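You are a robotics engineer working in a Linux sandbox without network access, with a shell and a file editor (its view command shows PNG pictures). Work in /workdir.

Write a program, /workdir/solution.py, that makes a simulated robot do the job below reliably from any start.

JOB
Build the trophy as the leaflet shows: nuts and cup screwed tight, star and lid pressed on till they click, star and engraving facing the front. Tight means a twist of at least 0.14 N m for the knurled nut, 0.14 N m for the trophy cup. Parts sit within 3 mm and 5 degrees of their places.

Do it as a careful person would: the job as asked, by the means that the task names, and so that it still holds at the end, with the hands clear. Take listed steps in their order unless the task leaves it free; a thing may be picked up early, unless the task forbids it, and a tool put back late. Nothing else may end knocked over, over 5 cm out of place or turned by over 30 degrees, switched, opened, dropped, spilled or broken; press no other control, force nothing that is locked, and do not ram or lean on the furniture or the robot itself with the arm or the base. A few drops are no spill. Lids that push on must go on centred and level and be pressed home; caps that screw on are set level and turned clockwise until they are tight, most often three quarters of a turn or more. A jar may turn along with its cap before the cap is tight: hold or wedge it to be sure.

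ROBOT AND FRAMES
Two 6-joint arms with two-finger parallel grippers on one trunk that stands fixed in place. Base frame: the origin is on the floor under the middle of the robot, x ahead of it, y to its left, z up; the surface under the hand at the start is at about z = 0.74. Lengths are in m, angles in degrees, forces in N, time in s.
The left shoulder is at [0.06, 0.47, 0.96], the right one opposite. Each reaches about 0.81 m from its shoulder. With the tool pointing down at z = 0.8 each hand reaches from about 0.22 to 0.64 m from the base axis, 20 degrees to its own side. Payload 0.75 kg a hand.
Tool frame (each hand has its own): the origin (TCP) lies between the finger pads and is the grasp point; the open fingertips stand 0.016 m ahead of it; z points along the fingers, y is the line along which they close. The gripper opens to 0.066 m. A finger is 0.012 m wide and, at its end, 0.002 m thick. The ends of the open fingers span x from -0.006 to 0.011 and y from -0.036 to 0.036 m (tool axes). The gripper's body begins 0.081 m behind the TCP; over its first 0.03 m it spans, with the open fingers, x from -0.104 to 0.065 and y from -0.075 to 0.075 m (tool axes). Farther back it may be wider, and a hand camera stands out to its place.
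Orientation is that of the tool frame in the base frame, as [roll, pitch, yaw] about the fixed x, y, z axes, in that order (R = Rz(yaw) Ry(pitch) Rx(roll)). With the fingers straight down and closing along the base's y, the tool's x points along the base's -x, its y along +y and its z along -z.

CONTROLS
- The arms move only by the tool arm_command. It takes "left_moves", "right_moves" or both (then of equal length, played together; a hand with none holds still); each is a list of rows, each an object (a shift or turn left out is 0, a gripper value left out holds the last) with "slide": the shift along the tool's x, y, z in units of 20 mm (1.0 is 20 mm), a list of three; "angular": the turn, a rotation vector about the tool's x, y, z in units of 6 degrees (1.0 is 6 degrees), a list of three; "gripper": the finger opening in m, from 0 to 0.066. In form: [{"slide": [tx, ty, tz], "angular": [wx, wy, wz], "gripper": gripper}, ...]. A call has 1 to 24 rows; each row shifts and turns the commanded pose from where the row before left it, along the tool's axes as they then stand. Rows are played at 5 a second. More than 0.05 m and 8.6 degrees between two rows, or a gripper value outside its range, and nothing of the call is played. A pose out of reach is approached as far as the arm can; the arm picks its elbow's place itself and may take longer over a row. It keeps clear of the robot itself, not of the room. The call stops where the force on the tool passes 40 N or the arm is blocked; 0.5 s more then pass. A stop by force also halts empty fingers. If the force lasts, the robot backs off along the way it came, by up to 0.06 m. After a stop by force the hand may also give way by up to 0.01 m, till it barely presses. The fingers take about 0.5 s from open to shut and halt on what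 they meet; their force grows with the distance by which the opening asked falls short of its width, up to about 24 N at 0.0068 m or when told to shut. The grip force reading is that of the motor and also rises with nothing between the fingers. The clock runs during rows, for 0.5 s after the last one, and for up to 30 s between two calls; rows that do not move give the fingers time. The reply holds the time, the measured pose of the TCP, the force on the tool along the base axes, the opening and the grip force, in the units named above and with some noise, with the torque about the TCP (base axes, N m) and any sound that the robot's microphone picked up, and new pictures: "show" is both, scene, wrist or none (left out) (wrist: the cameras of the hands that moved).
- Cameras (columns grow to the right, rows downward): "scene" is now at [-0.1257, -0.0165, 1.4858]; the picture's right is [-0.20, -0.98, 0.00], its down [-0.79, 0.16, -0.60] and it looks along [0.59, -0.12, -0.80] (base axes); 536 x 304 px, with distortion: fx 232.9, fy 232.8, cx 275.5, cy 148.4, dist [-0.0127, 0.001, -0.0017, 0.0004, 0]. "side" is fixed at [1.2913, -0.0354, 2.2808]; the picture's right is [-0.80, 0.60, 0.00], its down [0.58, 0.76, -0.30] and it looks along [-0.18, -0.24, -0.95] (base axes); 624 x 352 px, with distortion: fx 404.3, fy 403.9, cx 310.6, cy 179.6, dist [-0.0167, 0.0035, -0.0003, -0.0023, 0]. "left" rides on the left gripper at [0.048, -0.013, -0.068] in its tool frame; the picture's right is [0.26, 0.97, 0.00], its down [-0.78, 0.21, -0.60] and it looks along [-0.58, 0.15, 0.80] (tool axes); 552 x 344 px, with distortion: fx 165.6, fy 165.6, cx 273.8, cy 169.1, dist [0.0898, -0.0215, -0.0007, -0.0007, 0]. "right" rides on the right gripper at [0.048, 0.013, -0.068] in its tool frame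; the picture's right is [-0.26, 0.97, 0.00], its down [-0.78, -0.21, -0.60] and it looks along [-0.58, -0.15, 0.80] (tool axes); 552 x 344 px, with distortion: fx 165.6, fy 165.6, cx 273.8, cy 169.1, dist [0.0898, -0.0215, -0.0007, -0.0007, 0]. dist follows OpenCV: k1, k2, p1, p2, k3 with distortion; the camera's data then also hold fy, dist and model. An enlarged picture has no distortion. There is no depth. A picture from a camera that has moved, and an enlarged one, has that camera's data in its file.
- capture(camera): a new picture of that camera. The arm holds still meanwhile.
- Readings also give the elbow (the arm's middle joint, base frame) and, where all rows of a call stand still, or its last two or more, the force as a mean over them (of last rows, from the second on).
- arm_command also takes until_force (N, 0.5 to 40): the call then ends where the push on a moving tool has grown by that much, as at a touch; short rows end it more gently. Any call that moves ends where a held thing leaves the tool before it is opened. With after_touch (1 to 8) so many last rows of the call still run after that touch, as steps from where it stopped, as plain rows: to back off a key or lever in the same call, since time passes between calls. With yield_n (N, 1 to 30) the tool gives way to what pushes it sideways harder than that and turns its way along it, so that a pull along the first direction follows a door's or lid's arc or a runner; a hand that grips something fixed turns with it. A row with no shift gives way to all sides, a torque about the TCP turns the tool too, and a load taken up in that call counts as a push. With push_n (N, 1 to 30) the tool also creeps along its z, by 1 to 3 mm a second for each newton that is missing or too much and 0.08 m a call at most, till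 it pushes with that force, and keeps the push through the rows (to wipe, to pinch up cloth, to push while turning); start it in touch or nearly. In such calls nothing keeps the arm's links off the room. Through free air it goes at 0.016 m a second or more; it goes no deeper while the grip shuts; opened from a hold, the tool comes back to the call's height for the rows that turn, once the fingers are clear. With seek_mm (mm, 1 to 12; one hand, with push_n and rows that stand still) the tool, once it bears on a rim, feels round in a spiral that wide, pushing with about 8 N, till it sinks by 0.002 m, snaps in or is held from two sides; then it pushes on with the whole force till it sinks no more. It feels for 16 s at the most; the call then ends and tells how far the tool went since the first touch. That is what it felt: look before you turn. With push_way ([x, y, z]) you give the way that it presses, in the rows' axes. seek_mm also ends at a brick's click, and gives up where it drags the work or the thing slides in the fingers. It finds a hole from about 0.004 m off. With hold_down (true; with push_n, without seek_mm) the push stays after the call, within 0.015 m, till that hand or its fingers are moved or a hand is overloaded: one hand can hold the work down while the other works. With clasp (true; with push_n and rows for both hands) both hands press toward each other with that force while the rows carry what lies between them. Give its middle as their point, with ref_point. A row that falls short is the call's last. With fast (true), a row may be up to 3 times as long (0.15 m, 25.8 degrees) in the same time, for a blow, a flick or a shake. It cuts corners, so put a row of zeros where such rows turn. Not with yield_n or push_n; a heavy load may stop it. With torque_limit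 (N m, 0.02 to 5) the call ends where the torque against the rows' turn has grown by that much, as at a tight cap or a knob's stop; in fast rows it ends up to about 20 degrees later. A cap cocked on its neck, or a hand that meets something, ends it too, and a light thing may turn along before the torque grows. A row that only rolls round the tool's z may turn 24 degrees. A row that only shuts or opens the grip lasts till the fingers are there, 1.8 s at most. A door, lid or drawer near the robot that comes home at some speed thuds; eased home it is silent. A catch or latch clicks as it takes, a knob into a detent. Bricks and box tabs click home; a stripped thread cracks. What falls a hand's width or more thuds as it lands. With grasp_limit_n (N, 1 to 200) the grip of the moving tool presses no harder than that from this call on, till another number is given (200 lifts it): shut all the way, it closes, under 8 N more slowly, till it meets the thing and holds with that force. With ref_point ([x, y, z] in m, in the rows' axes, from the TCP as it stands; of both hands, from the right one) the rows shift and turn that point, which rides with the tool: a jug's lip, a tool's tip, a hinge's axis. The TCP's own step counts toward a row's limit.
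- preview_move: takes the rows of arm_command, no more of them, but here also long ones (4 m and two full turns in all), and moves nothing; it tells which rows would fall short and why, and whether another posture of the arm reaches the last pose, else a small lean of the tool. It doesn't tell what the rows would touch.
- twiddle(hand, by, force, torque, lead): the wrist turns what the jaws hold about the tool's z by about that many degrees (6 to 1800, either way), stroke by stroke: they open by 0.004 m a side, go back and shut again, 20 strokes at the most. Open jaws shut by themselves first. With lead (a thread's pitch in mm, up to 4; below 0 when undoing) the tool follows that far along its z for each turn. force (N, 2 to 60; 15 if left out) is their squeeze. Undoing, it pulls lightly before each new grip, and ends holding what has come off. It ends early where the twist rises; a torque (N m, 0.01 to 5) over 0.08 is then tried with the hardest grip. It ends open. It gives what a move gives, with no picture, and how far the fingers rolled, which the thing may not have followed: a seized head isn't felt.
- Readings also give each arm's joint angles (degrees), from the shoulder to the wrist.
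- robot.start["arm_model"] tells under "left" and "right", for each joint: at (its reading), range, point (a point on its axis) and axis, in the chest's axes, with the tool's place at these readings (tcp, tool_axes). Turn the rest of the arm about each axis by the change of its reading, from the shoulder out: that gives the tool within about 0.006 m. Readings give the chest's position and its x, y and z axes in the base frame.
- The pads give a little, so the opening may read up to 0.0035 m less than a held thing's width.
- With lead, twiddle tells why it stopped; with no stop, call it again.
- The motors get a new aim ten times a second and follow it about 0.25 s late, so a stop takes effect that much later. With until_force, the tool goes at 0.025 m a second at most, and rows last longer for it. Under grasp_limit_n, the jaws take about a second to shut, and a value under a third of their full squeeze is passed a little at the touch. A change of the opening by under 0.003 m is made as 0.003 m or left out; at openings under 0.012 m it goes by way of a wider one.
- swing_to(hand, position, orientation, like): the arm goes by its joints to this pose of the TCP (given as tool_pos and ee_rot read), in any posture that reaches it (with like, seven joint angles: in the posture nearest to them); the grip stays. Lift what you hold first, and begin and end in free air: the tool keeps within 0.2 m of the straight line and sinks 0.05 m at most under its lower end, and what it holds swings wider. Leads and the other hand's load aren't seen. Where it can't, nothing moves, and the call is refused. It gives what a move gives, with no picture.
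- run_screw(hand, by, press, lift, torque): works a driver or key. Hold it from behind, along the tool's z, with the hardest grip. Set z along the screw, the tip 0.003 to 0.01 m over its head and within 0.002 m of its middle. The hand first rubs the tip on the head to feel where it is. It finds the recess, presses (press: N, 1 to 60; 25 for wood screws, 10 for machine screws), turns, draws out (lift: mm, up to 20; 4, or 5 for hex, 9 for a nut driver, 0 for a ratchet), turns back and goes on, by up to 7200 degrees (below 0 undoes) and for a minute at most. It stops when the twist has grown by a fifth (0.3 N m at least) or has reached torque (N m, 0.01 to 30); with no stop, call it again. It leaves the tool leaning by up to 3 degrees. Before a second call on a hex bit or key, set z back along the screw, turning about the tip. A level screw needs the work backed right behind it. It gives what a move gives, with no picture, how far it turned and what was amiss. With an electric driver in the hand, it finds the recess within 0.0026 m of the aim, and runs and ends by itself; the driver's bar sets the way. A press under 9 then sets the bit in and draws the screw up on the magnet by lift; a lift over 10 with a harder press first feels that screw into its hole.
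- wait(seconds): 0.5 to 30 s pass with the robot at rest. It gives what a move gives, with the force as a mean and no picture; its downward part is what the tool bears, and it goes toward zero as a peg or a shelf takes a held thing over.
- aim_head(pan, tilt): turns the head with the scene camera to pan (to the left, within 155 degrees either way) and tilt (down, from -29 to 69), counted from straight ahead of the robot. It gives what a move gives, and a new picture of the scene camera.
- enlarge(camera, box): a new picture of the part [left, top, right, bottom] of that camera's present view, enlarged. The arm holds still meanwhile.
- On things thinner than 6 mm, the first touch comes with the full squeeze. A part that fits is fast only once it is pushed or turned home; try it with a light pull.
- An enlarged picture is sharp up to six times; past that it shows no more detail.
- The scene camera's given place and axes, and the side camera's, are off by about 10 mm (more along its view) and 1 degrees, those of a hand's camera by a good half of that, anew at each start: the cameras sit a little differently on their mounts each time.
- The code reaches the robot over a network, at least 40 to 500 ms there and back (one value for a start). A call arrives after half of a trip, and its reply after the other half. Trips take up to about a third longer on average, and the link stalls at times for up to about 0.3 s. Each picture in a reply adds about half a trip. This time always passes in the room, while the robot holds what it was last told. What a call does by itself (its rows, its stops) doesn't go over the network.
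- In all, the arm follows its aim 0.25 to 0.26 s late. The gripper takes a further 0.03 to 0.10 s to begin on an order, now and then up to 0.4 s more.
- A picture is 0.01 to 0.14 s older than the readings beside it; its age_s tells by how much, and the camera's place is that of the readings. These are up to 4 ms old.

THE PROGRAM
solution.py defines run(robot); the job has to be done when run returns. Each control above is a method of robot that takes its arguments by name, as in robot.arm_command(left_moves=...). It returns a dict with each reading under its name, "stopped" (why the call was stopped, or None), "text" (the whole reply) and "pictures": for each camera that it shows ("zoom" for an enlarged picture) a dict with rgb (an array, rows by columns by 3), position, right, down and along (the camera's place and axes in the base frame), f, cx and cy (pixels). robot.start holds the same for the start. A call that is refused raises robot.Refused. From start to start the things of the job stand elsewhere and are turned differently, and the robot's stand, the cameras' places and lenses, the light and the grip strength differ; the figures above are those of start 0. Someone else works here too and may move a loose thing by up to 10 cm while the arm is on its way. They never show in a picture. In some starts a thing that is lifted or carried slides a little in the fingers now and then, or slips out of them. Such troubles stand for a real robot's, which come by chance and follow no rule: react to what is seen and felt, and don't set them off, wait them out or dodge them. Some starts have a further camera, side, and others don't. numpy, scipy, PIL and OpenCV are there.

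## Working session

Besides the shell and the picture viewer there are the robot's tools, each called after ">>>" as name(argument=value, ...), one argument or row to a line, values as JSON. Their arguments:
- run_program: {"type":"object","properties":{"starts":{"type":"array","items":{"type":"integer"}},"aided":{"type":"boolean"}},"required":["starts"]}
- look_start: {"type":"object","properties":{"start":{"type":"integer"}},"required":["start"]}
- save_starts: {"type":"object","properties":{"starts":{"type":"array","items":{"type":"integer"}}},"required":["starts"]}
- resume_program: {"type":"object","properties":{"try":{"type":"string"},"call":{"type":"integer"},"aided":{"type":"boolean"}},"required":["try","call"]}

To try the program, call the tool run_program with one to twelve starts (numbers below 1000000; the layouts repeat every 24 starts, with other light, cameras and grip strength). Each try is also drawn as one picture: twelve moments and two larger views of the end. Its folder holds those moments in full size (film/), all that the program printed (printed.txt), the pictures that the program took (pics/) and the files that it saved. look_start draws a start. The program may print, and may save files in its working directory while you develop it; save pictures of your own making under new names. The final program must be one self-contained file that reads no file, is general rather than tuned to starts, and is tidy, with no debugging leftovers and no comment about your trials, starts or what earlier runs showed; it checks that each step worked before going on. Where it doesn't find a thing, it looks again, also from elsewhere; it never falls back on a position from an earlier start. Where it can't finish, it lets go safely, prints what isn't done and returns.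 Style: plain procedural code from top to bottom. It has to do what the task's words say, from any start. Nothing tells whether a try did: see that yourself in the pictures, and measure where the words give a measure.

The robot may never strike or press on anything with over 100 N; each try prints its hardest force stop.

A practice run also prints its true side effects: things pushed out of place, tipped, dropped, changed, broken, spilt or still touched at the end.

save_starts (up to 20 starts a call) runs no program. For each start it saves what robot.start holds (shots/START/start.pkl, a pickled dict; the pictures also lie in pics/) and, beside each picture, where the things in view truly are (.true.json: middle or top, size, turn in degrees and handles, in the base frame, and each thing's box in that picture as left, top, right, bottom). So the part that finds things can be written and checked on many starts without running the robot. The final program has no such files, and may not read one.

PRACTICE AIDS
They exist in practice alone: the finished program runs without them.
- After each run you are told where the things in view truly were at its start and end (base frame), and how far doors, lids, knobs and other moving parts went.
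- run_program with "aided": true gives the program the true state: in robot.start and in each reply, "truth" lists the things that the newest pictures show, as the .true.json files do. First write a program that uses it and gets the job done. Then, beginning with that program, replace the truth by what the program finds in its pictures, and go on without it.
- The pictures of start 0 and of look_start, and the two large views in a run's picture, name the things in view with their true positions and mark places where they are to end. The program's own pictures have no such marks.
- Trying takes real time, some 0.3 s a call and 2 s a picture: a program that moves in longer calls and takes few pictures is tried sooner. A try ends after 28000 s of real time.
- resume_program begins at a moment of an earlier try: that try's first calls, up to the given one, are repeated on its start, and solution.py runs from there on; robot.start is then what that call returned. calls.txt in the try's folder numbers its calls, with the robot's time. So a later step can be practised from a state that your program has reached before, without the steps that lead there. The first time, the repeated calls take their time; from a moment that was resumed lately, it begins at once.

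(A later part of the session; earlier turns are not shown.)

```bash
cd /workdir; ls; wc -l src/*.py dev/*.py
```

```text
__pycache__
dev
mk.sh
pics
runs
shots
solution.py
src
src_old
start0
    23 src/a_head.py
   219 src/b_geom.py
    88 src/c_models.py
   260 src/d_vision.py
   172 src/e_find.py
   104 src/f_arm.py
   141 src/g_motion.py
   259 src/h_plan.py
   115 src/i_look.py
   172 src/j_hands.py
    88 src/k_job.py
    25 dev/dv.py
    23 dev/e1.py
    33 dev/e2.py
    19 dev/e3.py
    26 dev/e4.py
    55 dev/e5.py
    57 dev/e6.py
    37 dev/e7.py
    36 dev/explib.py
    44 dev/m1.py
    61 dev/m10.py
    20 dev/m11.py
    11 dev/m12.py
     6 dev/m13.py
    31 dev/m14.py
    16 dev/m2.py
    21 dev/m3.py
    52 dev/m4.py
    52 dev/m4s.py
    25 dev/m5.py
    28 dev/m6.py
    24 dev/m7.py
    34 dev/m8.py
    11 dev/m9.py
    17 dev/mont.py
     8 dev/ov.py
    27 dev/rect.py
    39 dev/shape.py
    28 dev/t_find.py
    45 dev/t_plan.py
     8 dev/truth.py
    92 dev/wrap.py
     5 dev/x1.py
    22 dev/x2.py
    17 dev/x3.py
  2696 total
```

```bash
cd /workdir; cat src/a_head.py src/b_geom.py src/c_models.py
```

```text
"""Builds the trophy with two soft arms, steered by the head camera and the hand cameras.

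The mat's printed grid is the ruler of the job: every picture is registered against it, which gives the true pose
of the camera and so of the hand. Parts are found and measured by fitting their outlines to the edges in pictures.
Poses are 4 x 4 matrices in the mat's frame: its origin is the middle of the mat's top, x points away from the robot.
"""
from itertools import product

import cv2
import numpy as np
from scipy.spatial import ConvexHull
from scipy.spatial.distance import cdist
from scipy.spatial.transform import Rotation

MM = 0.001
DEG = np.pi / 180
UP = np.array([0.0, 0.0, 1.0])
TABLE_HEIGHT = 0.740
TABLE_Z = -0.012
MAT_HALF = np.array([0.265, 0.430])
GRID = 0.050


# ---------------------------------------------------------------- poses

def unit(v):
    v = np.asarray(v, float)
    return v / np.maximum(np.linalg.norm(v, axis=-1, keepdims=True), 1e-12)


def turn(rotvec):
    return Rotation.from_rotvec(np.array(rotvec, float)).as_matrix()


def rotvec(R):
    return Rotation.from_matrix(np.array(R, float)).as_rotvec()


def spin(axis, angles):
    c, s, R = np.cos(angles), np.sin(angles), np.zeros(np.shape(angles) + (3, 3))
    i, j = (axis + 1) % 3, (axis + 2) % 3
    R[..., axis, axis], R[..., i, i], R[..., j, j], R[..., i, j], R[..., j, i] = 1, c, c, -s, s
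    return R


def pose(position=(0, 0, 0), R=np.eye(3)):
    T = np.eye(4)
    T[:3, :3], T[:3, 3] = R, position
    return T


def inverse(T):
    return pose(-T[:3, :3].T @ T[:3, 3], T[:3, :3].T)


def apply(T, points):
    return np.asarray(points, float) @ T[:3, :3].T + T[:3, 3]


def shifted(T, shift):
    return pose(T[:3, 3] + shift, T[:3, :3])


def nudged(T, step, pivot):
    """T turned about the pivot by step[3:] and shifted by step[:3], both in world axes."""
    R = turn(step[3:])
    return pose(R @ (T[:3, 3] - pivot) + pivot + step[:3], R @ T[:3, :3])


def difference(A, B):
    """The shift and the turn, in world axes, that take pose B to pose A."""
    return np.r_[A[:3, 3] - B[:3, 3], rotvec(A[:3, :3] @ B[:3, :3].T)]


def between(A, B, share):
    return nudged(A, share * difference(B, A), A[:3, 3])


def least_turn(a, b):
    """The smallest rotation that takes direction a to direction b."""
    axis = np.cross(a, b)
    angle = np.arctan2(np.linalg.norm(axis), np.dot(a, b))
    if np.linalg.norm(axis) < 1e-9:
        axis = np.cross(a, [0.6, 0.8, 0.1])
    return turn(unit(axis) * angle)


def tilt_of(T):
    return np.arccos(np.clip(T[2, 2], -1, 1))


def spread(shift, angle):
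    """Covariance of a pose from its standard deviations (numbers, or one for each world axis)."""
    return np.diag(np.r_[np.ones(3) * shift, np.ones(3) * angle] ** 2)


# ---------------------------------------------------------------- solids
# A solid is a set of convex pieces (what it hides and what it can hit), samples of its edges (what pictures show
# of it) and points on its skin. An edge sample holds a point, a tangent, the normals of the two faces that meet
# there, and 1 where the edge is sharp. Sizes are given in millimetres.

def convex_piece(points):
    hull = ConvexHull(points)
    planes = hull.equations[np.unique(hull.equations.round(5), axis=0, return_index=True)[1]]
    corners = points[hull.vertices]
    middle = (corners.min(0) + corners.max(0)) / 2
    return {'planes': planes, 'corners': corners, 'middle': middle,
            'radius': np.linalg.norm(corners - middle, axis=1).max()}


def along(a, b, step):
    count = max(1, int(round(np.linalg.norm(b - a) / step)))
    return a + (b - a) * ((np.arange(count) + 0.5) / count)[:, None]


def edge_rows(points, tangent, normal_a, normal_b, sharp):
    columns = [np.broadcast_to(c, points.shape) for c in (points, unit(tangent), normal_a, normal_b)]
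    return np.hstack(columns + [np.full((len(points), 1), float(sharp))])


def lathe(profile, bores=(), at=(0, 0, 0), sides=72):
    """A turned solid from its (radius, height) outline, bottom to top; bores are circles on its end faces."""
    profile = np.array(profile, float) * MM
    outline = np.vstack([[0, profile[0, 1]], profile, [0, profile[-1, 1]]])
    slopes = unit(np.diff(outline, axis=0))
    normals = np.c_[slopes[:, 1], -slopes[:, 0]]
    angles = np.arange(sides) * 2 * np.pi / sides

    def ring(rz, a):
        return np.c_[rz[0] * np.cos(a), rz[0] * np.sin(a), np.full(len(a), rz[1])]

    edges, pieces, skin = [], [], []
    for k, corner in enumerate(profile):
        some = angles[::1 if corner[0] > 8 * MM else 3]
        if np.linalg.det(normals[k:k + 2]) > 0:
            edges.append(edge_rows(ring(corner, some), ring((1, 0), some + np.pi / 2), ring(normals[k], some),
                                   ring(normals[k + 1], some), normals[k] @ normals[k + 1] < np.cos(45 * DEG)))
    for radius, height in np.array(bores, float).reshape(-1, 2) * MM:
        face = UP if height > profile[0, 1] else -UP
        edges.append(edge_rows(ring((radius, height), angles[::3]), ring((1, 0), angles[::3] + np.pi / 2),
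                               face, face, True))
    for k in range(len(outline) - 1):
        low, high = outline[k], outline[k + 1]
        for rz in np.vstack([low, along(low, high, 5 * MM)]):
            skin.append(ring(rz, np.linspace(0, 2 * np.pi, int(2 * np.pi * rz[0] / (5 * MM)) + 2)[1:]))
        if high[1] - low[1] > 0.1 * MM:
            pieces.append(convex_piece(np.vstack([ring(low, angles[::3]), ring(high, angles[::3])])))
            for rz in along(low, high, 1.8 * MM):
                edges.append(edge_rows(ring(rz, angles), ring(high - low, angles),
                                       ring(normals[k], angles - np.pi / sides),
                                       ring(normals[k], angles + np.pi / sides), False))
    return placed({'pieces': pieces, 'edges': np.vstack(edges), 'skin': np.vstack(skin)}, pose(np.array(at) * MM))


def prism(outline, low, high, step=2.5):
    """A prism along z over a counter-clockwise outline that is star-shaped about its middle."""
    outline, low, high, step = np.array(outline, float) * MM, low * MM, high * MM, step * MM
    middle = outline.mean(0)
    sides = unit(np.roll(outline, -1, 0) - outline)
    normals = np.c_[sides[:, 1], -sides[:, 0], np.zeros(len(sides))]
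    convex = [np.cross(normals[k - 1], normals[k])[2] > 0 for k in range(len(outline))]

    def column(points):
        return np.array([[x, y, z] for x, y in points for z in (low, high)])

    edges, pieces, skin = [], [], [column(outline)]
    for k, corner in enumerate(outline):
        following = outline[(k + 1) % len(outline)]
        for z, face in ((low, -UP), (high, UP)):
            edges.append(edge_rows(along(np.r_[corner, z], np.r_[following, z], step), np.r_[sides[k], 0],
                                   face, normals[k], True))
        if convex[k]:
            edges.append(edge_rows(along(np.r_[corner, low], np.r_[corner, high], step), UP,
                                   normals[k - 1], normals[k], True))
            pieces.append(convex_piece(column([middle, outline[k - 1], corner, following])))
        for rim in np.vstack([corner, along(corner, following, 2.5 * step)]):
            skin.append(along(np.r_[rim, low], np.r_[rim, high], 2.5 * step))
            skin.append(column(np.vstack([rim, along(rim, middle, 3 * step)])))
    if all(convex):
        pieces = [convex_piece(column(outline))]
    return {'pieces': pieces, 'edges': np.vstack(edges), 'skin': np.vstack(skin)}


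def block(xs, ys, zs, step=2.5):
    return prism([(xs[0], ys[0]), (xs[1], ys[0]), (xs[1], ys[1]), (xs[0], ys[1])], zs[0], zs[1], step)


def placed(solid, T):
    R = T[:3, :3]
    edges = solid['edges'].copy()
    edges[:, :3] = apply(T, edges[:, :3])
    edges[:, 3:12] = (edges[:, 3:12].reshape(-1, 3) @ R.T).reshape(-1, 9)
    return {'pieces': [convex_piece(apply(T, p['corners'])) for p in solid['pieces']], 'edges': edges,
            'skin': apply(T, solid['skin'])}


def joined(*solids):
    whole = {'pieces': [p for s in solids for p in s['pieces']],
             'edges': np.vstack([s['edges'] for s in solids]), 'skin': np.vstack([s['skin'] for s in solids])}
    corners = np.vstack([p['corners'] for p in whole['pieces']])
    whole['corners'] = corners[ConvexHull(corners).vertices]
    whole['middle'] = (corners.min(0) + corners.max(0)) / 2
    whole['radius'] = np.linalg.norm(corners - whole['middle'], axis=1).max()
    return whole


def hidden(points, eye, bodies, slack=0.4 * MM):
    """Which points lie behind one of the bodies, (solid, pose) pairs, as seen from the eye."""
    covered = np.zeros(len(points), bool)
    for solid, T in bodies:
        back = inverse(T)
        start = apply(back, eye)
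        rays = apply(back, points) - start
        lengths = np.linalg.norm(rays, axis=1)
        rays = rays / lengths[:, None]
        for piece in solid['pieces']:
            to_middle = piece['middle'] - start
            reach = rays @ to_middle
            close = np.flatnonzero((to_middle @ to_middle - reach ** 2 < (piece['radius'] - min(slack, 0)) ** 2)
                                   & (lengths > reach - piece['radius']) & ~covered)
            if len(close):
                outside = piece['planes'][:, :3] @ start + piece['planes'][:, 3] + slack
                rate = rays[close] @ piece['planes'][:, :3].T
                crossing = -outside / np.where(np.abs(rate) < 1e-9, 1e-9, rate)
                enter = np.where(rate <= -1e-9, crossing, 0).max(1).clip(0)
                leave = np.where(rate > -1e-9, crossing, np.inf).min(1)
                covered[close] = enter < np.minimum(leave, lengths[close])
    return covered


def depth_outside(solid, points):
    """About how far each point, given in the solid's frame, lies outside the solid (negative inside)."""
    gaps = np.full(len(points), 1.0)
    for piece in solid['pieces']:
        rough = np.linalg.norm(points - piece['middle'], axis=1) - piece['radius']
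        close = rough < 30 * MM
        rough[close] = np.maximum(rough[close], (points[close] @ piece['planes'][:, :3].T
                                                 + piece['planes'][:, 3]).max(1, initial=-1))
        gaps = np.minimum(gaps, rough)
    return gaps


# ---------------------------------------------------------------- the parts and the hand

def star_solid():
    radii = np.tile([21.0, 9.5], 5)
    angles = np.pi / 2 + np.arange(10) * np.pi / 5
    flat = prism(np.c_[radii * np.cos(angles), 40 + radii * np.sin(angles)], -3.2, 3.2, 1.5)
    facing_x = pose(R=np.array([[0, 0, 1], [1, 0, 0], [0, 1, 0]]))
    return joined(lathe([(12.5, 0), (12.5, 11.5), (2.7, 11.5), (2.7, 32)], [(4.2, 0)]), placed(flat, facing_x))


def rod(x, y, low, high):
    return lathe([(2.5, low), (2.5, high)], at=(x, y, 0), sides=24)


SOLIDS = {
    'base': joined(block((-55, 55), (-85, 85), (3, 30)), block((-44.8, -33.2), (-45.6, 45.6), (30, 38)),
                   rod(14, -56, 30, 137.5), rod(14, 56, 30, 137.5), rod(14, 0, 30, 38)),
    'deck': joined(block((-26, 26), (-78, 78), (0, 14)), rod(0, 0, 14, 78)),
    'plate': joined(block((-2, 2), (-40, 40), (0, 32), 2.0)),
    'star': star_solid(),
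    'foot': joined(lathe([(23, 0), (23, 7.5), (18.3, 12)], [(3.4, 12), (5.1, 0)])),
    'tall column': joined(lathe([(16.6, 0), (16.6, 70)], [(5, 0), (5, 70)])),
    'short column': joined(lathe([(12.8, 0), (12.8, 32)], [(5, 0), (5, 32)])),
    'nut': joined(lathe([(12.1, 0), (12.1, 13)], [(4.1, 0), (4.1, 13)])),
    'riser': joined(lathe([(18, 0), (18, 7.8), (14.2, 14)], [(3.4, 14), (5.1, 0)])),
    'collar': joined(lathe([(19, 0), (19, 8)], [(5.1, 0), (5.1, 8)])),
    'cup': joined(lathe([(16.8, 0), (7.6, 15), (7.6, 21), (17.3, 25.4), (22.8, 32.6), (27, 46.3), (27, 66)],
                        [(23.4, 66), (4.1, 0)])),
    'lid': joined(lathe([(21.2, 0), (21.2, 5.7), (28, 5.7), (28, 8.6), (15.7, 15.9), (3.9, 18), (3.9, 21.2),
                         (7.9, 24.7), (7.9, 33.6), (4, 39)])),
}
ROUND = {'foot', 'tall column', 'short column', 'nut', 'riser', 'collar', 'cup', 'lid'}
REVERSIBLE = {'tall column', 'short column', 'nut', 'collar'}
DECK_REST = 0.008
PLATE_HOLDER = joined(block((-8, 8), (-24, 24), (0, 7)))


def hull_solid(*clouds):
    pieces = [convex_piece(np.array(c, float) * MM) for c in clouds]
    return joined({'pieces': pieces, 'edges': np.zeros((0, 13)), 'skin': np.vstack([p['corners'] for p in pieces])})


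def slab(section, half):
    return [(x, y, z) for x, z in section for y in (-half, half)]


def finger_solid(side):
    """One finger in the tool's frame, with the inner face of its tip on the plane y = 0."""
    rings = [[(x, side * y, z) for x in (x0, x1) for y in (y0, y1)] for z, x0, x1, y0, y1 in FINGER_SECTIONS]
    return hull_solid(rings[0] + rings[1], rings[1] + rings[2] + rings[3] + rings[4])


def hand_body(side):
    """Rail, drive, wrist, the housing on the back and the hand camera, which sits off to one side."""
    camera = [(x, side * 14 + y, z) for x, z in ((39, -80), (52, -66), (65, -80), (52, -94)) for y in (-14, 14)]
    return hull_solid(slab([(-23, -75), (21, -75), (21, -106), (-23, -106)], 76),
                      slab([(-39, -83), (31, -98), (31, -106), (28, -200), (-28, -200), (-39, -132)], 30),
                      slab([(-114, -115), (-103, -91), (-60, -109), (-38, -110), (-38, -132), (-73, -135)], 25),
                      camera, slab([(20, -80), (45, -78), (45, -90), (20, -92)], 20))


FINGER_SECTIONS = ((16, -1.9, 7.6, 0, 2.6), (-36, -20.5, 18.2, 5.2, 24.8), (-50, -27, 27, 5.2, 28),
                   (-59, -27, 27, 5.5, 28), (-76, -19, 19, 5.5, 28))
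FINGERS = {side: finger_solid(side) for side in (1, -1)}
SIDE = {'left': 1, 'right': -1}
HAND_BODY = {hand: hand_body(-side) for hand, side in SIDE.items()}
FOREARM = hull_solid(slab([(-30, 25), (30, 25), (32, -280), (-32, -280)], 36))
OPEN = 0.066


def fingers_at(tool, opening):
    return [(FINGERS[side], tool @ pose([0, side * opening / 2, 0])) for side in (1, -1)]


def finger_rows(opening, eye):
    """The straight edges of the fingertips that show well from the eye, in the tool's frame."""
    rows = []
    for side in (1, -1):
        tip, root = ((np.array([[x0, y0, z], [x1, y0, z], [x1, y1, z]]) * MM + [0, opening / 2, 0]) * [1, side, 1]
                     for z, x0, x1, y0, y1 in FINGER_SECTIONS[:2])
        root = tip + 0.68 * (root - tip)
        lines = [(tip[1], root[1]), (tip[2], root[2])]
        if side * np.cross(tip[1] - tip[0], root[0] - tip[0]) @ (eye - tip[0]) < 0:
            lines = [(tip[0], tip[1]), (tip[0], root[0]), (tip[2], root[2])]
        rows += [np.r_[p, unit(b - a), 0] for a, b in lines for p in along(a, b, 1.2 * MM)[1:-1]]
    return np.array(rows)
```

```bash
cd /workdir; cat src/d_vision.py src/e_find.py
```

```text
# ---------------------------------------------------------------- pictures

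def make_view(picture):
    """A picture without distortion, with its camera's pose and the layers that the fits work on."""
    rgb = np.ascontiguousarray(picture['rgb'])
    f, centre = picture['f'], np.array([picture['cx'], picture['cy']])
    if picture.get('dist') is not None:
        given = np.array([[f, 0, centre[0]], [0, picture.get('fy', f), centre[1]], [0, 0, 1]])
        wanted = np.array([[f, 0, centre[0]], [0, f, centre[1]], [0, 0, 1]])
        maps = cv2.initUndistortRectifyMap(given, np.array(picture['dist'], float), None, wanted,
                                           rgb.shape[1::-1], cv2.CV_32FC1)
        rgb = cv2.remap(rgb, *maps, cv2.INTER_LINEAR, borderMode=cv2.BORDER_REPLICATE)
    axes = turn(rotvec(np.array([picture['right'], picture['down'], picture['along']]).T))
    logs = np.log(cv2.GaussianBlur(rgb.astype(np.float32), (0, 0), 0.6) + 14)
    colour = np.dstack([0.7 * logs.mean(2), logs[..., 0] - logs[..., 1], logs[..., 1] - logs[..., 2]])
    smooth = cv2.GaussianBlur(colour, (0, 0), 1.5)
    red = ((smooth[..., 1] > 0.3) & (smooth[..., 2] < 0.42 * smooth[..., 1]) & (smooth[..., 2] > -0.2))
    inner = cv2.erode(red.astype(np.uint8), np.ones((7, 7), np.uint8))
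    lines = cv2.GaussianBlur(logs[..., 1], (0, 0), 0.6) - cv2.GaussianBlur(logs[..., 1], (0, 0), 3.0)
    return {'T': pose(picture['position'], axes), 'f': f, 'centre': centre, 'size': np.array(rgb.shape[1::-1]),
            'rgb': rgb, 'colour': colour, 'red': red, 'lines': lines.clip(-0.05, 0.05) * inner, 'screens': []}


def project(view, points):
    local = (np.asarray(points) - view['T'][:3, 3]) @ view['T'][:3, :3]
    return view['centre'] + view['f'] * local[..., :2] / np.maximum(local[..., 2:], 1e-3)


def on_plane(view, pixels, z):
    """Where the rays through the pixels meet the level plane at height z."""
    pixels = np.asarray(pixels, float)
    rays = np.concatenate([(pixels - view['centre']) / view['f'], np.ones_like(pixels[..., :1])], -1)
    rays = rays @ view['T'][:3, :3].T
    return view['T'][:3, 3] + rays * (z - view['T'][2, 3]) / np.minimum(rays[..., 2:], -1e-3)


def inside(view, pixels, border=2):
    return np.all((pixels >= border) & (pixels <= view['size'] - 1 - border), axis=-1)


def sample(layer, pixels):
    flat = pixels.reshape(-1, 2).astype(np.float32).clip(-9999, 9999)
    padded = np.zeros((-(-len(flat) // 1024) * 1024 or 1024, 2), np.float32)
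    padded[:len(flat)] = flat
    values = cv2.remap(layer, padded.reshape(-1, 1024, 2), None, cv2.INTER_LINEAR, borderMode=cv2.BORDER_REPLICATE)
    return values.reshape((-1,) + layer.shape[2:])[:len(flat)].reshape(pixels.shape[:-1] + layer.shape[2:])


def visible_edges(view, solid, T, others=()):
    """The solid's outline and sharp edges in this view, as rows of point, tangent and kind, in its own frame.

    The kind is 1 on the outline, whose tangents run so that the solid lies to their right, and 0 inside it."""
    edges, eye = solid['edges'], apply(inverse(T), view['T'][:3, 3])
    sight = eye - edges[:, :3]
    front_a, front_b = (edges[:, 6:9] * sight).sum(1) > 0, (edges[:, 9:12] * sight).sum(1) > 0
    outline = front_a != front_b
    chosen = outline | (front_a & (edges[:, 12] > 0))
    edges, sight, outline = edges[chosen], sight[chosen], outline[chosen]
    outward = np.sign((np.cross(sight, edges[:, 3:6]) * (edges[:, 6:9] + edges[:, 9:12])).sum(1) + 1e-12)
    rows = np.c_[edges[:, :3], edges[:, 3:6] * outward[:, None], outline]
    rows = rows[inside(view, project(view, apply(T, rows[:, :3])))]
    points = apply(T, rows[:, :3])
    keep = ~hidden(points, view['T'][:3, 3], [(solid, T)] + list(others))
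    keep &= ~hidden(points, view['T'][:3, 3], view['screens'], -1.0 * MM)
    return rows[keep]


def edge_frames(view, rows, T):
    """Pixels and unit normals of edge rows; on an outline the normals point outward."""
    pixels = project(view, apply(T, rows[:, :3]))
    tangents = unit(project(view, apply(T, rows[:, :3] + rows[:, 3:6] * 0.2 * MM)) - pixels)
    return pixels, np.c_[tangents[:, 1], -tangents[:, 0]]


def profiles(view, rows, T, reach):
    """How strongly the picture shows each row's edge (or grid line, kind 2) at offsets along its normal."""
    pixels, normals = edge_frames(view, rows, T)
    offsets = np.arange(-reach - 1, reach + 1.01, 0.5)
    across = normals[:, None, None] * offsets[None, None, :, None]
    strength = np.zeros((len(rows), len(offsets)))
    line = rows[:, 6] == 2
    if line.any():
        span = rows[line, None, :3] + rows[line, None, 3:6] * np.linspace(-11, 11, 14)[:, None] * MM
        strength[line] = sample(view['lines'], project(view, apply(T, span))[:, :, None] + across[line]).mean(1) / 0.012
    if not line.all():
        tangents = np.c_[-normals[:, 1], normals[:, 0]]
        span = pixels[:, None] + tangents[:, None] * np.array([-1.6, 0, 1.6])[:, None]
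        colours = sample(view['colour'], span[~line, :, None] + across[~line]).mean(1)
        strength[~line, 1:-1] = np.linalg.norm(colours[:, 2:] - colours[:, :-2], axis=2) / 0.07
    return pixels, normals, offsets, strength


def find_edges(view, rows, T, reach, count=3):
    """For each row the strongest edges near it: their places along the normal and weights from 0 to 1."""
    pixels, normals, offsets, s = profiles(view, rows, T, reach)
    left, middle, right = s[:, 1:-3], s[:, 2:-2], s[:, 3:-1]
    peaks = np.where((middle > left) & (middle >= right) & (middle > 0.3), middle, 0)
    best = np.argsort(-peaks, axis=1)[:, :count]
    left, middle, right, peaks = (np.take_along_axis(a, best, 1) for a in (left, middle, right, peaks))
    places = offsets[2:-2][best] + 0.25 * (right - left) / np.maximum(2 * middle - left - right, 1e-6) * (peaks > 0)
    weights = np.minimum(peaks, 1) ** 2 * np.minimum(1, 2.5 * peaks / np.maximum(peaks[:, :1], 1e-6))
    return normals, places + (pixels * normals).sum(1)[:, None], weights


def fit_pose(views, rows_of, start, covariance, pivot=None, reaches=(8, 4, 2), guess=None):
    """Moves a body until its edges, rows_of(view, pose), lie on those of the views.

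    The covariance, about the pivot, holds it near the start. Gives the pose, its covariance, the share of the
    edges that the pictures confirm, their number, and how unlikely the move was."""
    pivot = start[:3, 3] if pivot is None else pivot
    own_pivot, prior = apply(inverse(start), pivot), np.linalg.inv(covariance)
    T = start if guess is None else guess
    for reach in reaches:
        found = [(v, rows) + find_edges(v, rows, T, reach) for v in views for rows in [rows_of(v, T)] if len(rows)]
        for scale in np.geomspace(max(reach / 2, 0.8), max(reach / 6, 0.6), 4):
            centre = apply(T, own_pivot)
            away = np.r_[centre - pivot, rotvec(T[:3, :3] @ start[:3, :3].T)]
            normal, pull, confirmed, total = prior.copy(), -prior @ away, 0.0, 0
            for view, rows, normals, places, weights in found:
                points = apply(T, rows[:, :3])
                pixels = project(view, points)
                misses = places - (pixels * normals).sum(1)[:, None]
                liking = weights / (1 + (misses / scale) ** 2) ** 2
                pick = liking.argmax(1)[:, None]
                miss, weight = np.take_along_axis(misses, pick, 1)[:, 0], liking.max(1)
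                depth = (points - view['T'][:3, 3]) @ view['T'][:3, 2]
                slope = np.c_[normals * view['f'], -((pixels - view['centre']) * normals).sum(1)] / depth[:, None]
                slope = slope @ view['T'][:3, :3].T
                jacobian = np.c_[slope, np.cross(points - centre, slope)]
                weight = weight * np.where(rows[:, 6] == 2, 2.0, 0.5) / scale ** 2
                normal += jacobian.T @ (jacobian * weight[:, None])
                pull += jacobian.T @ (miss * weight)
                confirmed += (weights * np.exp(-0.5 * (misses / 1.3) ** 2)).max(1).sum()
                total += len(rows)
            T = nudged(T, np.linalg.solve(normal, pull), centre)
    return {'T': T, 'covariance': np.linalg.inv(normal), 'share': confirmed / max(total, 1), 'count': total,
            'surprise': away @ prior @ away}


def search_pose(views, rows_of, start, covariance, pivot=None, tries=1500, keep=5):
    """Like fit_pose, from the most promising of many poses drawn from the covariance."""
    pivot = start[:3, 3] if pivot is None else pivot
    draws = np.random.default_rng(0).standard_normal((tries, 6)) * np.linspace(0, 1, tries)[:, None] ** 0.3 * 1.3
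    steps = draws @ np.linalg.cholesky(covariance).T
    turns = turn(steps[:, 3:])
    scores, reach = np.zeros(tries), 4
    for view in views:
        rows = rows_of(view, start)
        rows = rows[::len(rows) // 250 + 1]
        if len(rows):
            points = np.einsum('kij,nj->kni', turns, apply(start, rows[:, :3]) - pivot) + pivot + steps[:, None, :3]
            pixels, normals = edge_frames(view, rows, start)
            moves = ((project(view, points) - pixels) * normals).sum(2)
            widest = int(np.clip(np.percentile(np.abs(moves), 95), 4, 90))
            blur = np.clip(widest / 10, 1, 4)
            reach = max(reach, int(2.5 * blur))
            strength = cv2.dilate(profiles(view, rows, start, widest)[3].clip(0, 1.5) ** 2, np.ones((1, 3)))
            strength = cv2.GaussianBlur(strength, (2 * int(6 * blur) + 1, 1), 2 * blur)
            columns = np.round(2 * (moves + widest + 1)).astype(int).clip(0, strength.shape[1] - 1)
            scores += strength[np.arange(len(rows)), columns].sum(1)
    fits, tried = [], []
    for k in np.r_[0, np.argsort(-scores)[:60]]:
        if len(fits) <= keep and all(np.linalg.norm(draws[k] - draws[j]) > 0.8 for j in tried):
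            tried.append(k)
            guess = nudged(start, steps[k], pivot)
            fits.append(fit_pose(views, rows_of, start, covariance, pivot, (reach, reach // 2 + 1, 3), guess))
    most = max(fit['count'] for fit in fits)
    best = max(fits, key=lambda fit: fit['share'] * (fit['count'] / max(most, 1)) ** 0.5 - 0.003 * fit['surprise'])
    return fit_pose(views, rows_of, start, covariance, pivot, (3, 2), best['T'])


def mat_rows():
    """The mat's grid lines, in pieces of 25 mm, and the rim of its top, about the middle of the top."""
    rows = []
    for axis in (0, 1):
        run, side = np.eye(3)[axis], np.eye(3)[1 - axis]
        length, width = np.floor(MAT_HALF / GRID)[[axis, 1 - axis]] * GRID
        for offset in np.arange(-width, width + MM, GRID):
            rows += [np.r_[p, run, 2] for p in along(side * offset - run * length, side * offset + run * length, 0.025)]
        for sign in (-1, 1):
            middle = side * sign * MAT_HALF[1 - axis]
            rows += [np.r_[p, run, 0] for p in along(middle - run * MAT_HALF[axis], middle + run * MAT_HALF[axis], 0.008)]
    return np.array(rows)


MAT_ROWS = mat_rows()


def landmarks(view, bodies, steady):
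    """Rows, in world axes, of the mat and of the steady bodies, as far as none of the bodies hides them."""
    eye = view['T'][:3, 3]
    sight = MAT_ROWS[:, :3] - eye
    rows = MAT_ROWS[inside(view, project(view, MAT_ROWS[:, :3]), 4) & (sight @ view['T'][:3, 2] > 0.02)
                    & (unit(sight)[:, 2] < -0.2)
                    & ((np.linalg.norm(sight, axis=1) < view['f'] / 600) | (MAT_ROWS[:, 6] < 2))]
    rows = [rows[~hidden(rows[:, :3], eye, bodies + view['screens'], -2 * MM)]]
    for solid, T in steady:
        own = visible_edges(view, solid, T, [b for b in bodies if b[1] is not T])
        rows.append(np.c_[apply(T, own[:, :3]), own[:, 3:6] @ T[:3, :3].T, own[:, 6]])
    return np.vstack(rows)


def corrected(view, correction):
    return dict(view, T=correction @ view['T'], screens=[(s, correction @ T) for s, T in view['screens']])


def register(views, bodies, steady, covariance, pivot, tries):
    """Finds the correction that the camera's pose needs for the mat and the steady bodies to lie where they are seen."""
    def rows_of(seen, world):
        return landmarks(corrected(seen, inverse(world)), bodies, steady)

    fit = search_pose(views, rows_of, np.eye(4), covariance, pivot, tries, 1 + tries // 500)
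    return dict(fit, correction=inverse(fit['T']))


def fit_solid(views, solid, T, covariance, others=(), tries=0):
    """Fits a solid to the views, by a search if tries are given; the covariance is about the solid's middle."""
    def rows_of(seen, at):
        return visible_edges(seen, solid, at, others)

    middle = apply(T, solid['middle'])
    if tries:
        return search_pose(views, rows_of, T, covariance, middle, tries, 1 + tries // 500)
    return fit_pose(views, rows_of, T, covariance, middle, (5, 3, 2))


def silhouette(view, bodies):
    mask = np.zeros(view['size'][::-1], np.uint8)
    for solid, T in bodies:
        for piece in solid['pieces']:
            corners = cv2.convexHull((16 * project(view, apply(T, piece['corners'])).clip(-9999, 9999)).astype(np.int32))
            cv2.fillConvexPoly(mask, corners, 1, cv2.LINE_8, 4)
    return mask


def window(view, low, high):
    """The part of a view between two pixel corners, for drawing silhouettes, and its slices."""
    low, high = np.clip(low, 0, view['size']).astype(int), np.clip(high, 0, view['size']).astype(int)
    return dict(view, centre=view['centre'] - low, size=high - low), np.s_[low[1]:high[1], low[0]:high[0]]


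def stitched(pictures):
    """One picture from enlargements that were all taken from one place."""
    def lens(p):
        return np.array([[p['f'], 0, p['cx']], [0, p['f'], p['cy']], [0, 0, 1]]) @ [p['right'], p['down'], p['along']]

    first = pictures[0]
    maps = [lens(first) @ np.linalg.inv(lens(p)) for p in pictures]
    height, width = first['rgb'].shape[:2]
    frame = np.array([[[0, 0], [width, 0], [width, height], [0, height]]], float)
    corners = np.vstack([cv2.perspectiveTransform(frame, H)[0] for H in maps])
    low, size = corners.min(0), np.ptp(corners, axis=0).astype(int)
    fade = np.outer(*[np.minimum(np.arange(n), np.arange(n)[::-1]).clip(0, 30) for n in (height, width)])
    total = sum(cv2.warpPerspective(np.dstack([p['rgb'] * fade[..., None], fade]).astype(np.float32),
                                    np.array([[1, 0, -low[0]], [0, 1, -low[1]], [0, 0, 1]]) @ H, tuple(size.tolist()))
                for p, H in zip(pictures, maps))
    rgb = (total[..., :3] / np.maximum(total[..., 3:], 1e-3)).clip(0, 255).astype(np.uint8)
    return dict(first, rgb=rgb, cx=first['cx'] - low[0], cy=first['cy'] - low[1])


# ---------------------------------------------------------------- finding the parts

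COLOURS = {'base': 'grey', 'deck': 'grey', 'collar': 'grey', 'tall column': 'blue', 'short column': 'blue'}
# The ways in which a part can rest, as tilt and roll in degrees; the rare ones only come about by a fall.
USUAL_RESTS = {'star': [(100, 0), (0, 0)], 'cup': [(0, 0), (78, 0)], 'tall column': [(0, 0), (90, 0)],
               'short column': [(0, 0), (90, 0)]}
RARE_RESTS = {'star': [(80, 90)], 'cup': [(180, 0)], 'lid': [(128, 0)], 'nut': [(90, 0)], 'foot': [(180, 0)],
              'riser': [(180, 0), (90, 0)], 'collar': [(90, 0)], 'plate': [(90, 0)]}
MAT = joined(block(MAT_HALF[0] * np.array([-1000, 1000]), MAT_HALF[1] * np.array([-1000, 1000]), (-40, 0), 50))


def colour_classes(view):
    """Sorts the pixels by their hue beside the mat's: ground (mat or wood), gold, blue, grey and glare."""
    pixels = np.dstack(np.meshgrid(np.arange(view['size'][0]), np.arange(view['size'][1])))
    spots = on_plane(view, pixels, 0)[..., :2]
    on_mat = np.all(np.abs(spots) < MAT_HALF - 3 * MM, axis=2)
    colour = cv2.GaussianBlur(view['colour'], (0, 0), 0.7)
    reference = np.median(colour[view['red']], axis=0) if view['red'].sum() > 500 else np.array([3.2, 0.55, 0.06])
    light, redness, yellowness = np.moveaxis(colour - reference, 2, 0)
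    wood = ~on_mat & (np.abs(redness + yellowness) < 0.17) & (yellowness > 0) & (yellowness < 0.45)
    red = (redness > -0.27) & (np.abs(yellowness) < 0.2)
    pale = (redness <= -0.27) & (np.abs(yellowness) < 0.25) & ~wood
    table = np.all((spots > [-0.55, -0.62]) & (spots < [0.3, 0.62]), axis=2) & view['rgb'].any(2)
    return {'ground': wood | red, 'gold': table & (yellowness >= 0.2) & ~(wood | pale), 'grey': table & pale,
            'blue': table & (yellowness < -0.25), 'glare': pale & (light > 0.45)}


def rests(name, spot):
    """Orientations in which the part may lie near the spot: (rotation, leans on the mat's rim, is rare)."""
    flat = []
    for rare, table in enumerate((USUAL_RESTS.get(name, [(0, 0)]), RARE_RESTS.get(name, []))):
        for tilt, roll in table:
            alike = tilt in (0, 180) and name in ROUND
            half = tilt == 0 or name in REVERSIBLE
            yaws = [0] if alike else np.arange(0, 180 if half else 360, 12)
            flat += [(spin(2, yaw * DEG) @ spin(1, tilt * DEG) @ spin(2, roll * DEG), False, rare) for yaw in yaws]
    over = np.abs(spot[:2]) - MAT_HALF
    if abs(over.max()) > SOLIDS[name]['radius'] + 20 * MM or name in ('base', 'deck', 'plate'):
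        return flat
    hinge = np.cross(UP, np.eye(3)[over.argmax()] * np.sign(spot[over.argmax()]))
    return flat + [(turn(hinge * lean * DEG) @ R, True, rare) for R, _, rare in flat for lean in (14, 28, 40)
                   if not rare and (lean < 30 or R[2, 2] > 0.9)]


def on_sight_line(view, pixel, solid, R, level):
    """The pose that puts the solid's middle at the pixel and its lowest point at the level."""
    offsets = (solid['corners'] - solid['middle']) @ R.T
    return pose(on_plane(view, pixel, level - offsets[:, 2].min()) - R @ solid['middle'], R)


def rested(view, pixel, name, R, leaning):
    """Where on the pixel's line of sight the part can rest in this orientation, or None."""
    solid = SOLIDS[name]
    T = on_sight_line(view, pixel, solid, R, DECK_REST if name == 'deck' else 0)
    if not leaning and np.all(np.abs(apply(T, solid['middle'])[:2]) < MAT_HALF + 3 * MM):
        return T
    T = on_sight_line(view, pixel, solid, R, TABLE_Z)
    gap = depth_outside(MAT, apply(T, solid['skin'])).min()
    return T if gap > -4 * MM and (gap < 3 * MM or not leaning) else None


def evidence_for(view, evidence, solid, T):
    """The area, in square millimetres, over which the evidence speaks for the solid, and its share of the outline."""
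    pixels = project(view, apply(T, solid['corners']))
    part, slices = window(view, pixels.min(0) - 1, pixels.max(0) + 2)
    if part['size'].min() < 3:
        return 0.0, 0.0
    values = evidence[slices][silhouette(part, [(solid, T)]) > 0]
    pixel_size = (apply(T, solid['middle']) - view['T'][:3, 3]) @ view['T'][:3, 2] / view['f'] / MM
    return values.sum() * pixel_size ** 2, values.sum() / max(np.count_nonzero(values), 0.3 * len(values), 1)


def best_guess(view, evidence, box, name, others):
    """The pose of the named part that explains a patch of colour best: its outline's fill first, then its edges."""
    solid, middle = SOLIDS[name], (box[0] + box[1]) / 2
    spot = on_plane(view, middle, 0.01)
    reach = 1.2 * solid['radius'] * view['f'] / max((spot - view['T'][:3, 3]) @ view['T'][:3, 2], 0.05)
    slices = window(view, box[0] - 1.5 * reach, box[1] + 1.5 * reach)[1]
    stamp_view = dict(view, centre=view['centre'] - middle + int(reach), size=np.array([2 * int(reach) + 1] * 2))
    near = np.pad(evidence[slices], int(reach))
    guesses = []
    for R, leaning, rare in rests(name, spot):
        stamp = silhouette(stamp_view, [(solid, on_sight_line(view, middle, solid, R, 0))])
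        scores = cv2.matchTemplate(near, stamp.astype(np.float32), cv2.TM_CCORR)
        _, score, _, at = cv2.minMaxLoc(scores)
        T = rested(view, np.add(at, [slices[1].start, slices[0].start]), name, R, leaning)
        if T is not None and score > 0.12 * stamp.sum():
            guesses.append((score * (0.9 if rare else 1), T, leaning, rare))
    guesses.sort(key=lambda guess: -guess[0])
    upright = [guess for guess in guesses[5:] if tilt_of(guess[1]) < 0.1]
    best = {'score': 0.0}
    for _, T, leaning, rare in guesses[:5] + upright[:1]:
        sway = (7 if leaning else 4 if tilt_of(T) > 0.1 else 0.7) * DEG
        fit = fit_solid([view], solid, T, spread([3 * MM, 3 * MM, 0.7 * MM], [sway, sway, 8 * DEG]), others)
        area, fill = evidence_for(view, evidence, solid, fit['T'])
        chance = (0.7 if tilt_of(T) > 1 and name != 'star' else 1) * (0.9 if rare or leaning else 1)
        score = max(area, 0) ** 0.5 * max(fill, 0) * fit['share'] ** 2 * chance
        if fill > 0.4 and fit['share'] > 0.4 and score > best['score']:
            best = {'score': score, 'name': name, 'T': fit['T'], 'share': fit['share'], 'fill': fill}
    return best


def find_parts(view, names, known):
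    """Looks for the named parts among the patches of colour that the known bodies don't explain."""
    classes, names, bodies, found = colour_classes(view), list(names), list(known), []
    explained = cv2.dilate(silhouette(view, known + view['screens']), np.ones((3, 3))) > 0
    for group in (['base', 'deck'], ['tall column', 'short column'], ['collar'],
                  ['plate', 'cup', 'lid', 'foot', 'star', 'riser', 'nut']):
        own, guesses = classes[COLOURS.get(group[0], 'gold')], {}
        while set(group) & set(names):
            evidence = np.select([explained, own, classes['ground'], classes['glare']], [0, 1, -1, 0.6], -0.3)
            patches = cv2.morphologyEx((own & ~explained).astype(np.uint8), cv2.MORPH_OPEN, np.ones((2, 2)))
            patches = cv2.morphologyEx(patches, cv2.MORPH_CLOSE, np.ones((5, 5)))
            options = []
            for left, top, width, height, area in cv2.connectedComponentsWithStats(patches)[2][1:]:
                box = np.array([[left, top], [left + width, top + height]])
                size = area ** 0.5 * np.linalg.norm(on_plane(view, box.mean(0), 0) - view['T'][:3, 3]) / view['f']
                for name in sorted(set(group) & set(names)):
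                    if 0.25 * SOLIDS[name]['radius'] < size < 0.25:
                        key = (name, left, top, area)
                        if key not in guesses:
                            guesses[key] = best_guess(view, evidence.astype(np.float32), box, name, bodies)
                        options.append(guesses[key])
            options = [guess for guess in options if guess['score'] > 0]
            if not options:
                break
            best = max(options, key=lambda guess: guess['score'])
            found.append(best)
            names.remove(best['name'])
            bodies.append((SOLIDS[best['name']], best['T']))
            explained |= cv2.dilate(silhouette(view, bodies[-1:]), np.ones((5, 5))) > 0
            middle = apply(best['T'], SOLIDS[best['name']]['middle'])
            guesses = {key: guess for key, guess in guesses.items() if 'T' not in guess
                       or np.linalg.norm(apply(guess['T'], SOLIDS[guess['name']]['middle']) - middle) > 0.1}
    return found


def find_mat(view):
    """The mat's rough pose in the base frame, from the largest red patch on the table; None if there is none."""
    pixels = np.argwhere(view['red'])[:, ::-1]
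    spots = on_plane(view, pixels, TABLE_HEIGHT - TABLE_Z)
    mask = np.zeros(view['red'].shape, np.uint8)
    mask[tuple(pixels[(spots[:, 0] > 0.15) & (spots[:, 0] < 1.1) & (np.abs(spots[:, 1]) < 0.8)].T[::-1])] = 1
    count, labels, stats, _ = cv2.connectedComponentsWithStats(cv2.morphologyEx(mask, cv2.MORPH_OPEN, np.ones((3, 3))))
    if count < 2:
        return None
    spots = on_plane(view, np.argwhere(labels == 1 + stats[1:, 4].argmax())[:, ::-1], TABLE_HEIGHT - TABLE_Z)
    yaw = (cv2.minAreaRect(spots[:, :2].astype(np.float32))[2] + 45) % 90 - 45
    low, high = np.percentile(spots @ spin(2, yaw * DEG), [0.3, 99.7], axis=0)
    if abs(high[1] - low[1] - 2 * MAT_HALF[1]) > 0.08:
        return None
    return pose(spin(2, yaw * DEG) @ [low[0] + MAT_HALF[0], (low[1] + high[1]) / 2, low[2]], spin(2, yaw * DEG))


def find_leaflet(view):
    """A block round the leaflet, which stands on the mat's far half and leans back; None if it isn't seen."""
    pixels = np.argwhere(colour_classes(view)['grey'])[:, ::-1]
    spots = on_plane(view, pixels, 0)
    mask = np.zeros(view['size'][::-1], np.uint8)
    mask[tuple(pixels[(spots[:, 0] > 0) & (np.abs(spots[:, 1]) < MAT_HALF[1] + 0.03)].T[::-1])] = 1
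    count, labels, stats, _ = cv2.connectedComponentsWithStats(cv2.morphologyEx(mask, cv2.MORPH_OPEN, np.ones((7, 7))))
    if count < 2:
        return None
    spots = on_plane(view, np.argwhere(labels == 1 + stats[1:, 4].argmax())[:, ::-1], 0) / MM
    front = np.percentile(spots[:, 0], 1)
    sides = np.percentile(spots[spots[:, 0] < front + 30, 1], [0, 100])
    if sides[1] - sides[0] < 200:
        return None
    upright = prism([(front - 3, 0), (front + 180, 0), (front + 180, 280), (front + 70, 280)], -sides[1], -sides[0], 5)
    return joined(placed(upright, pose(R=spin(0, np.pi / 2))))
```

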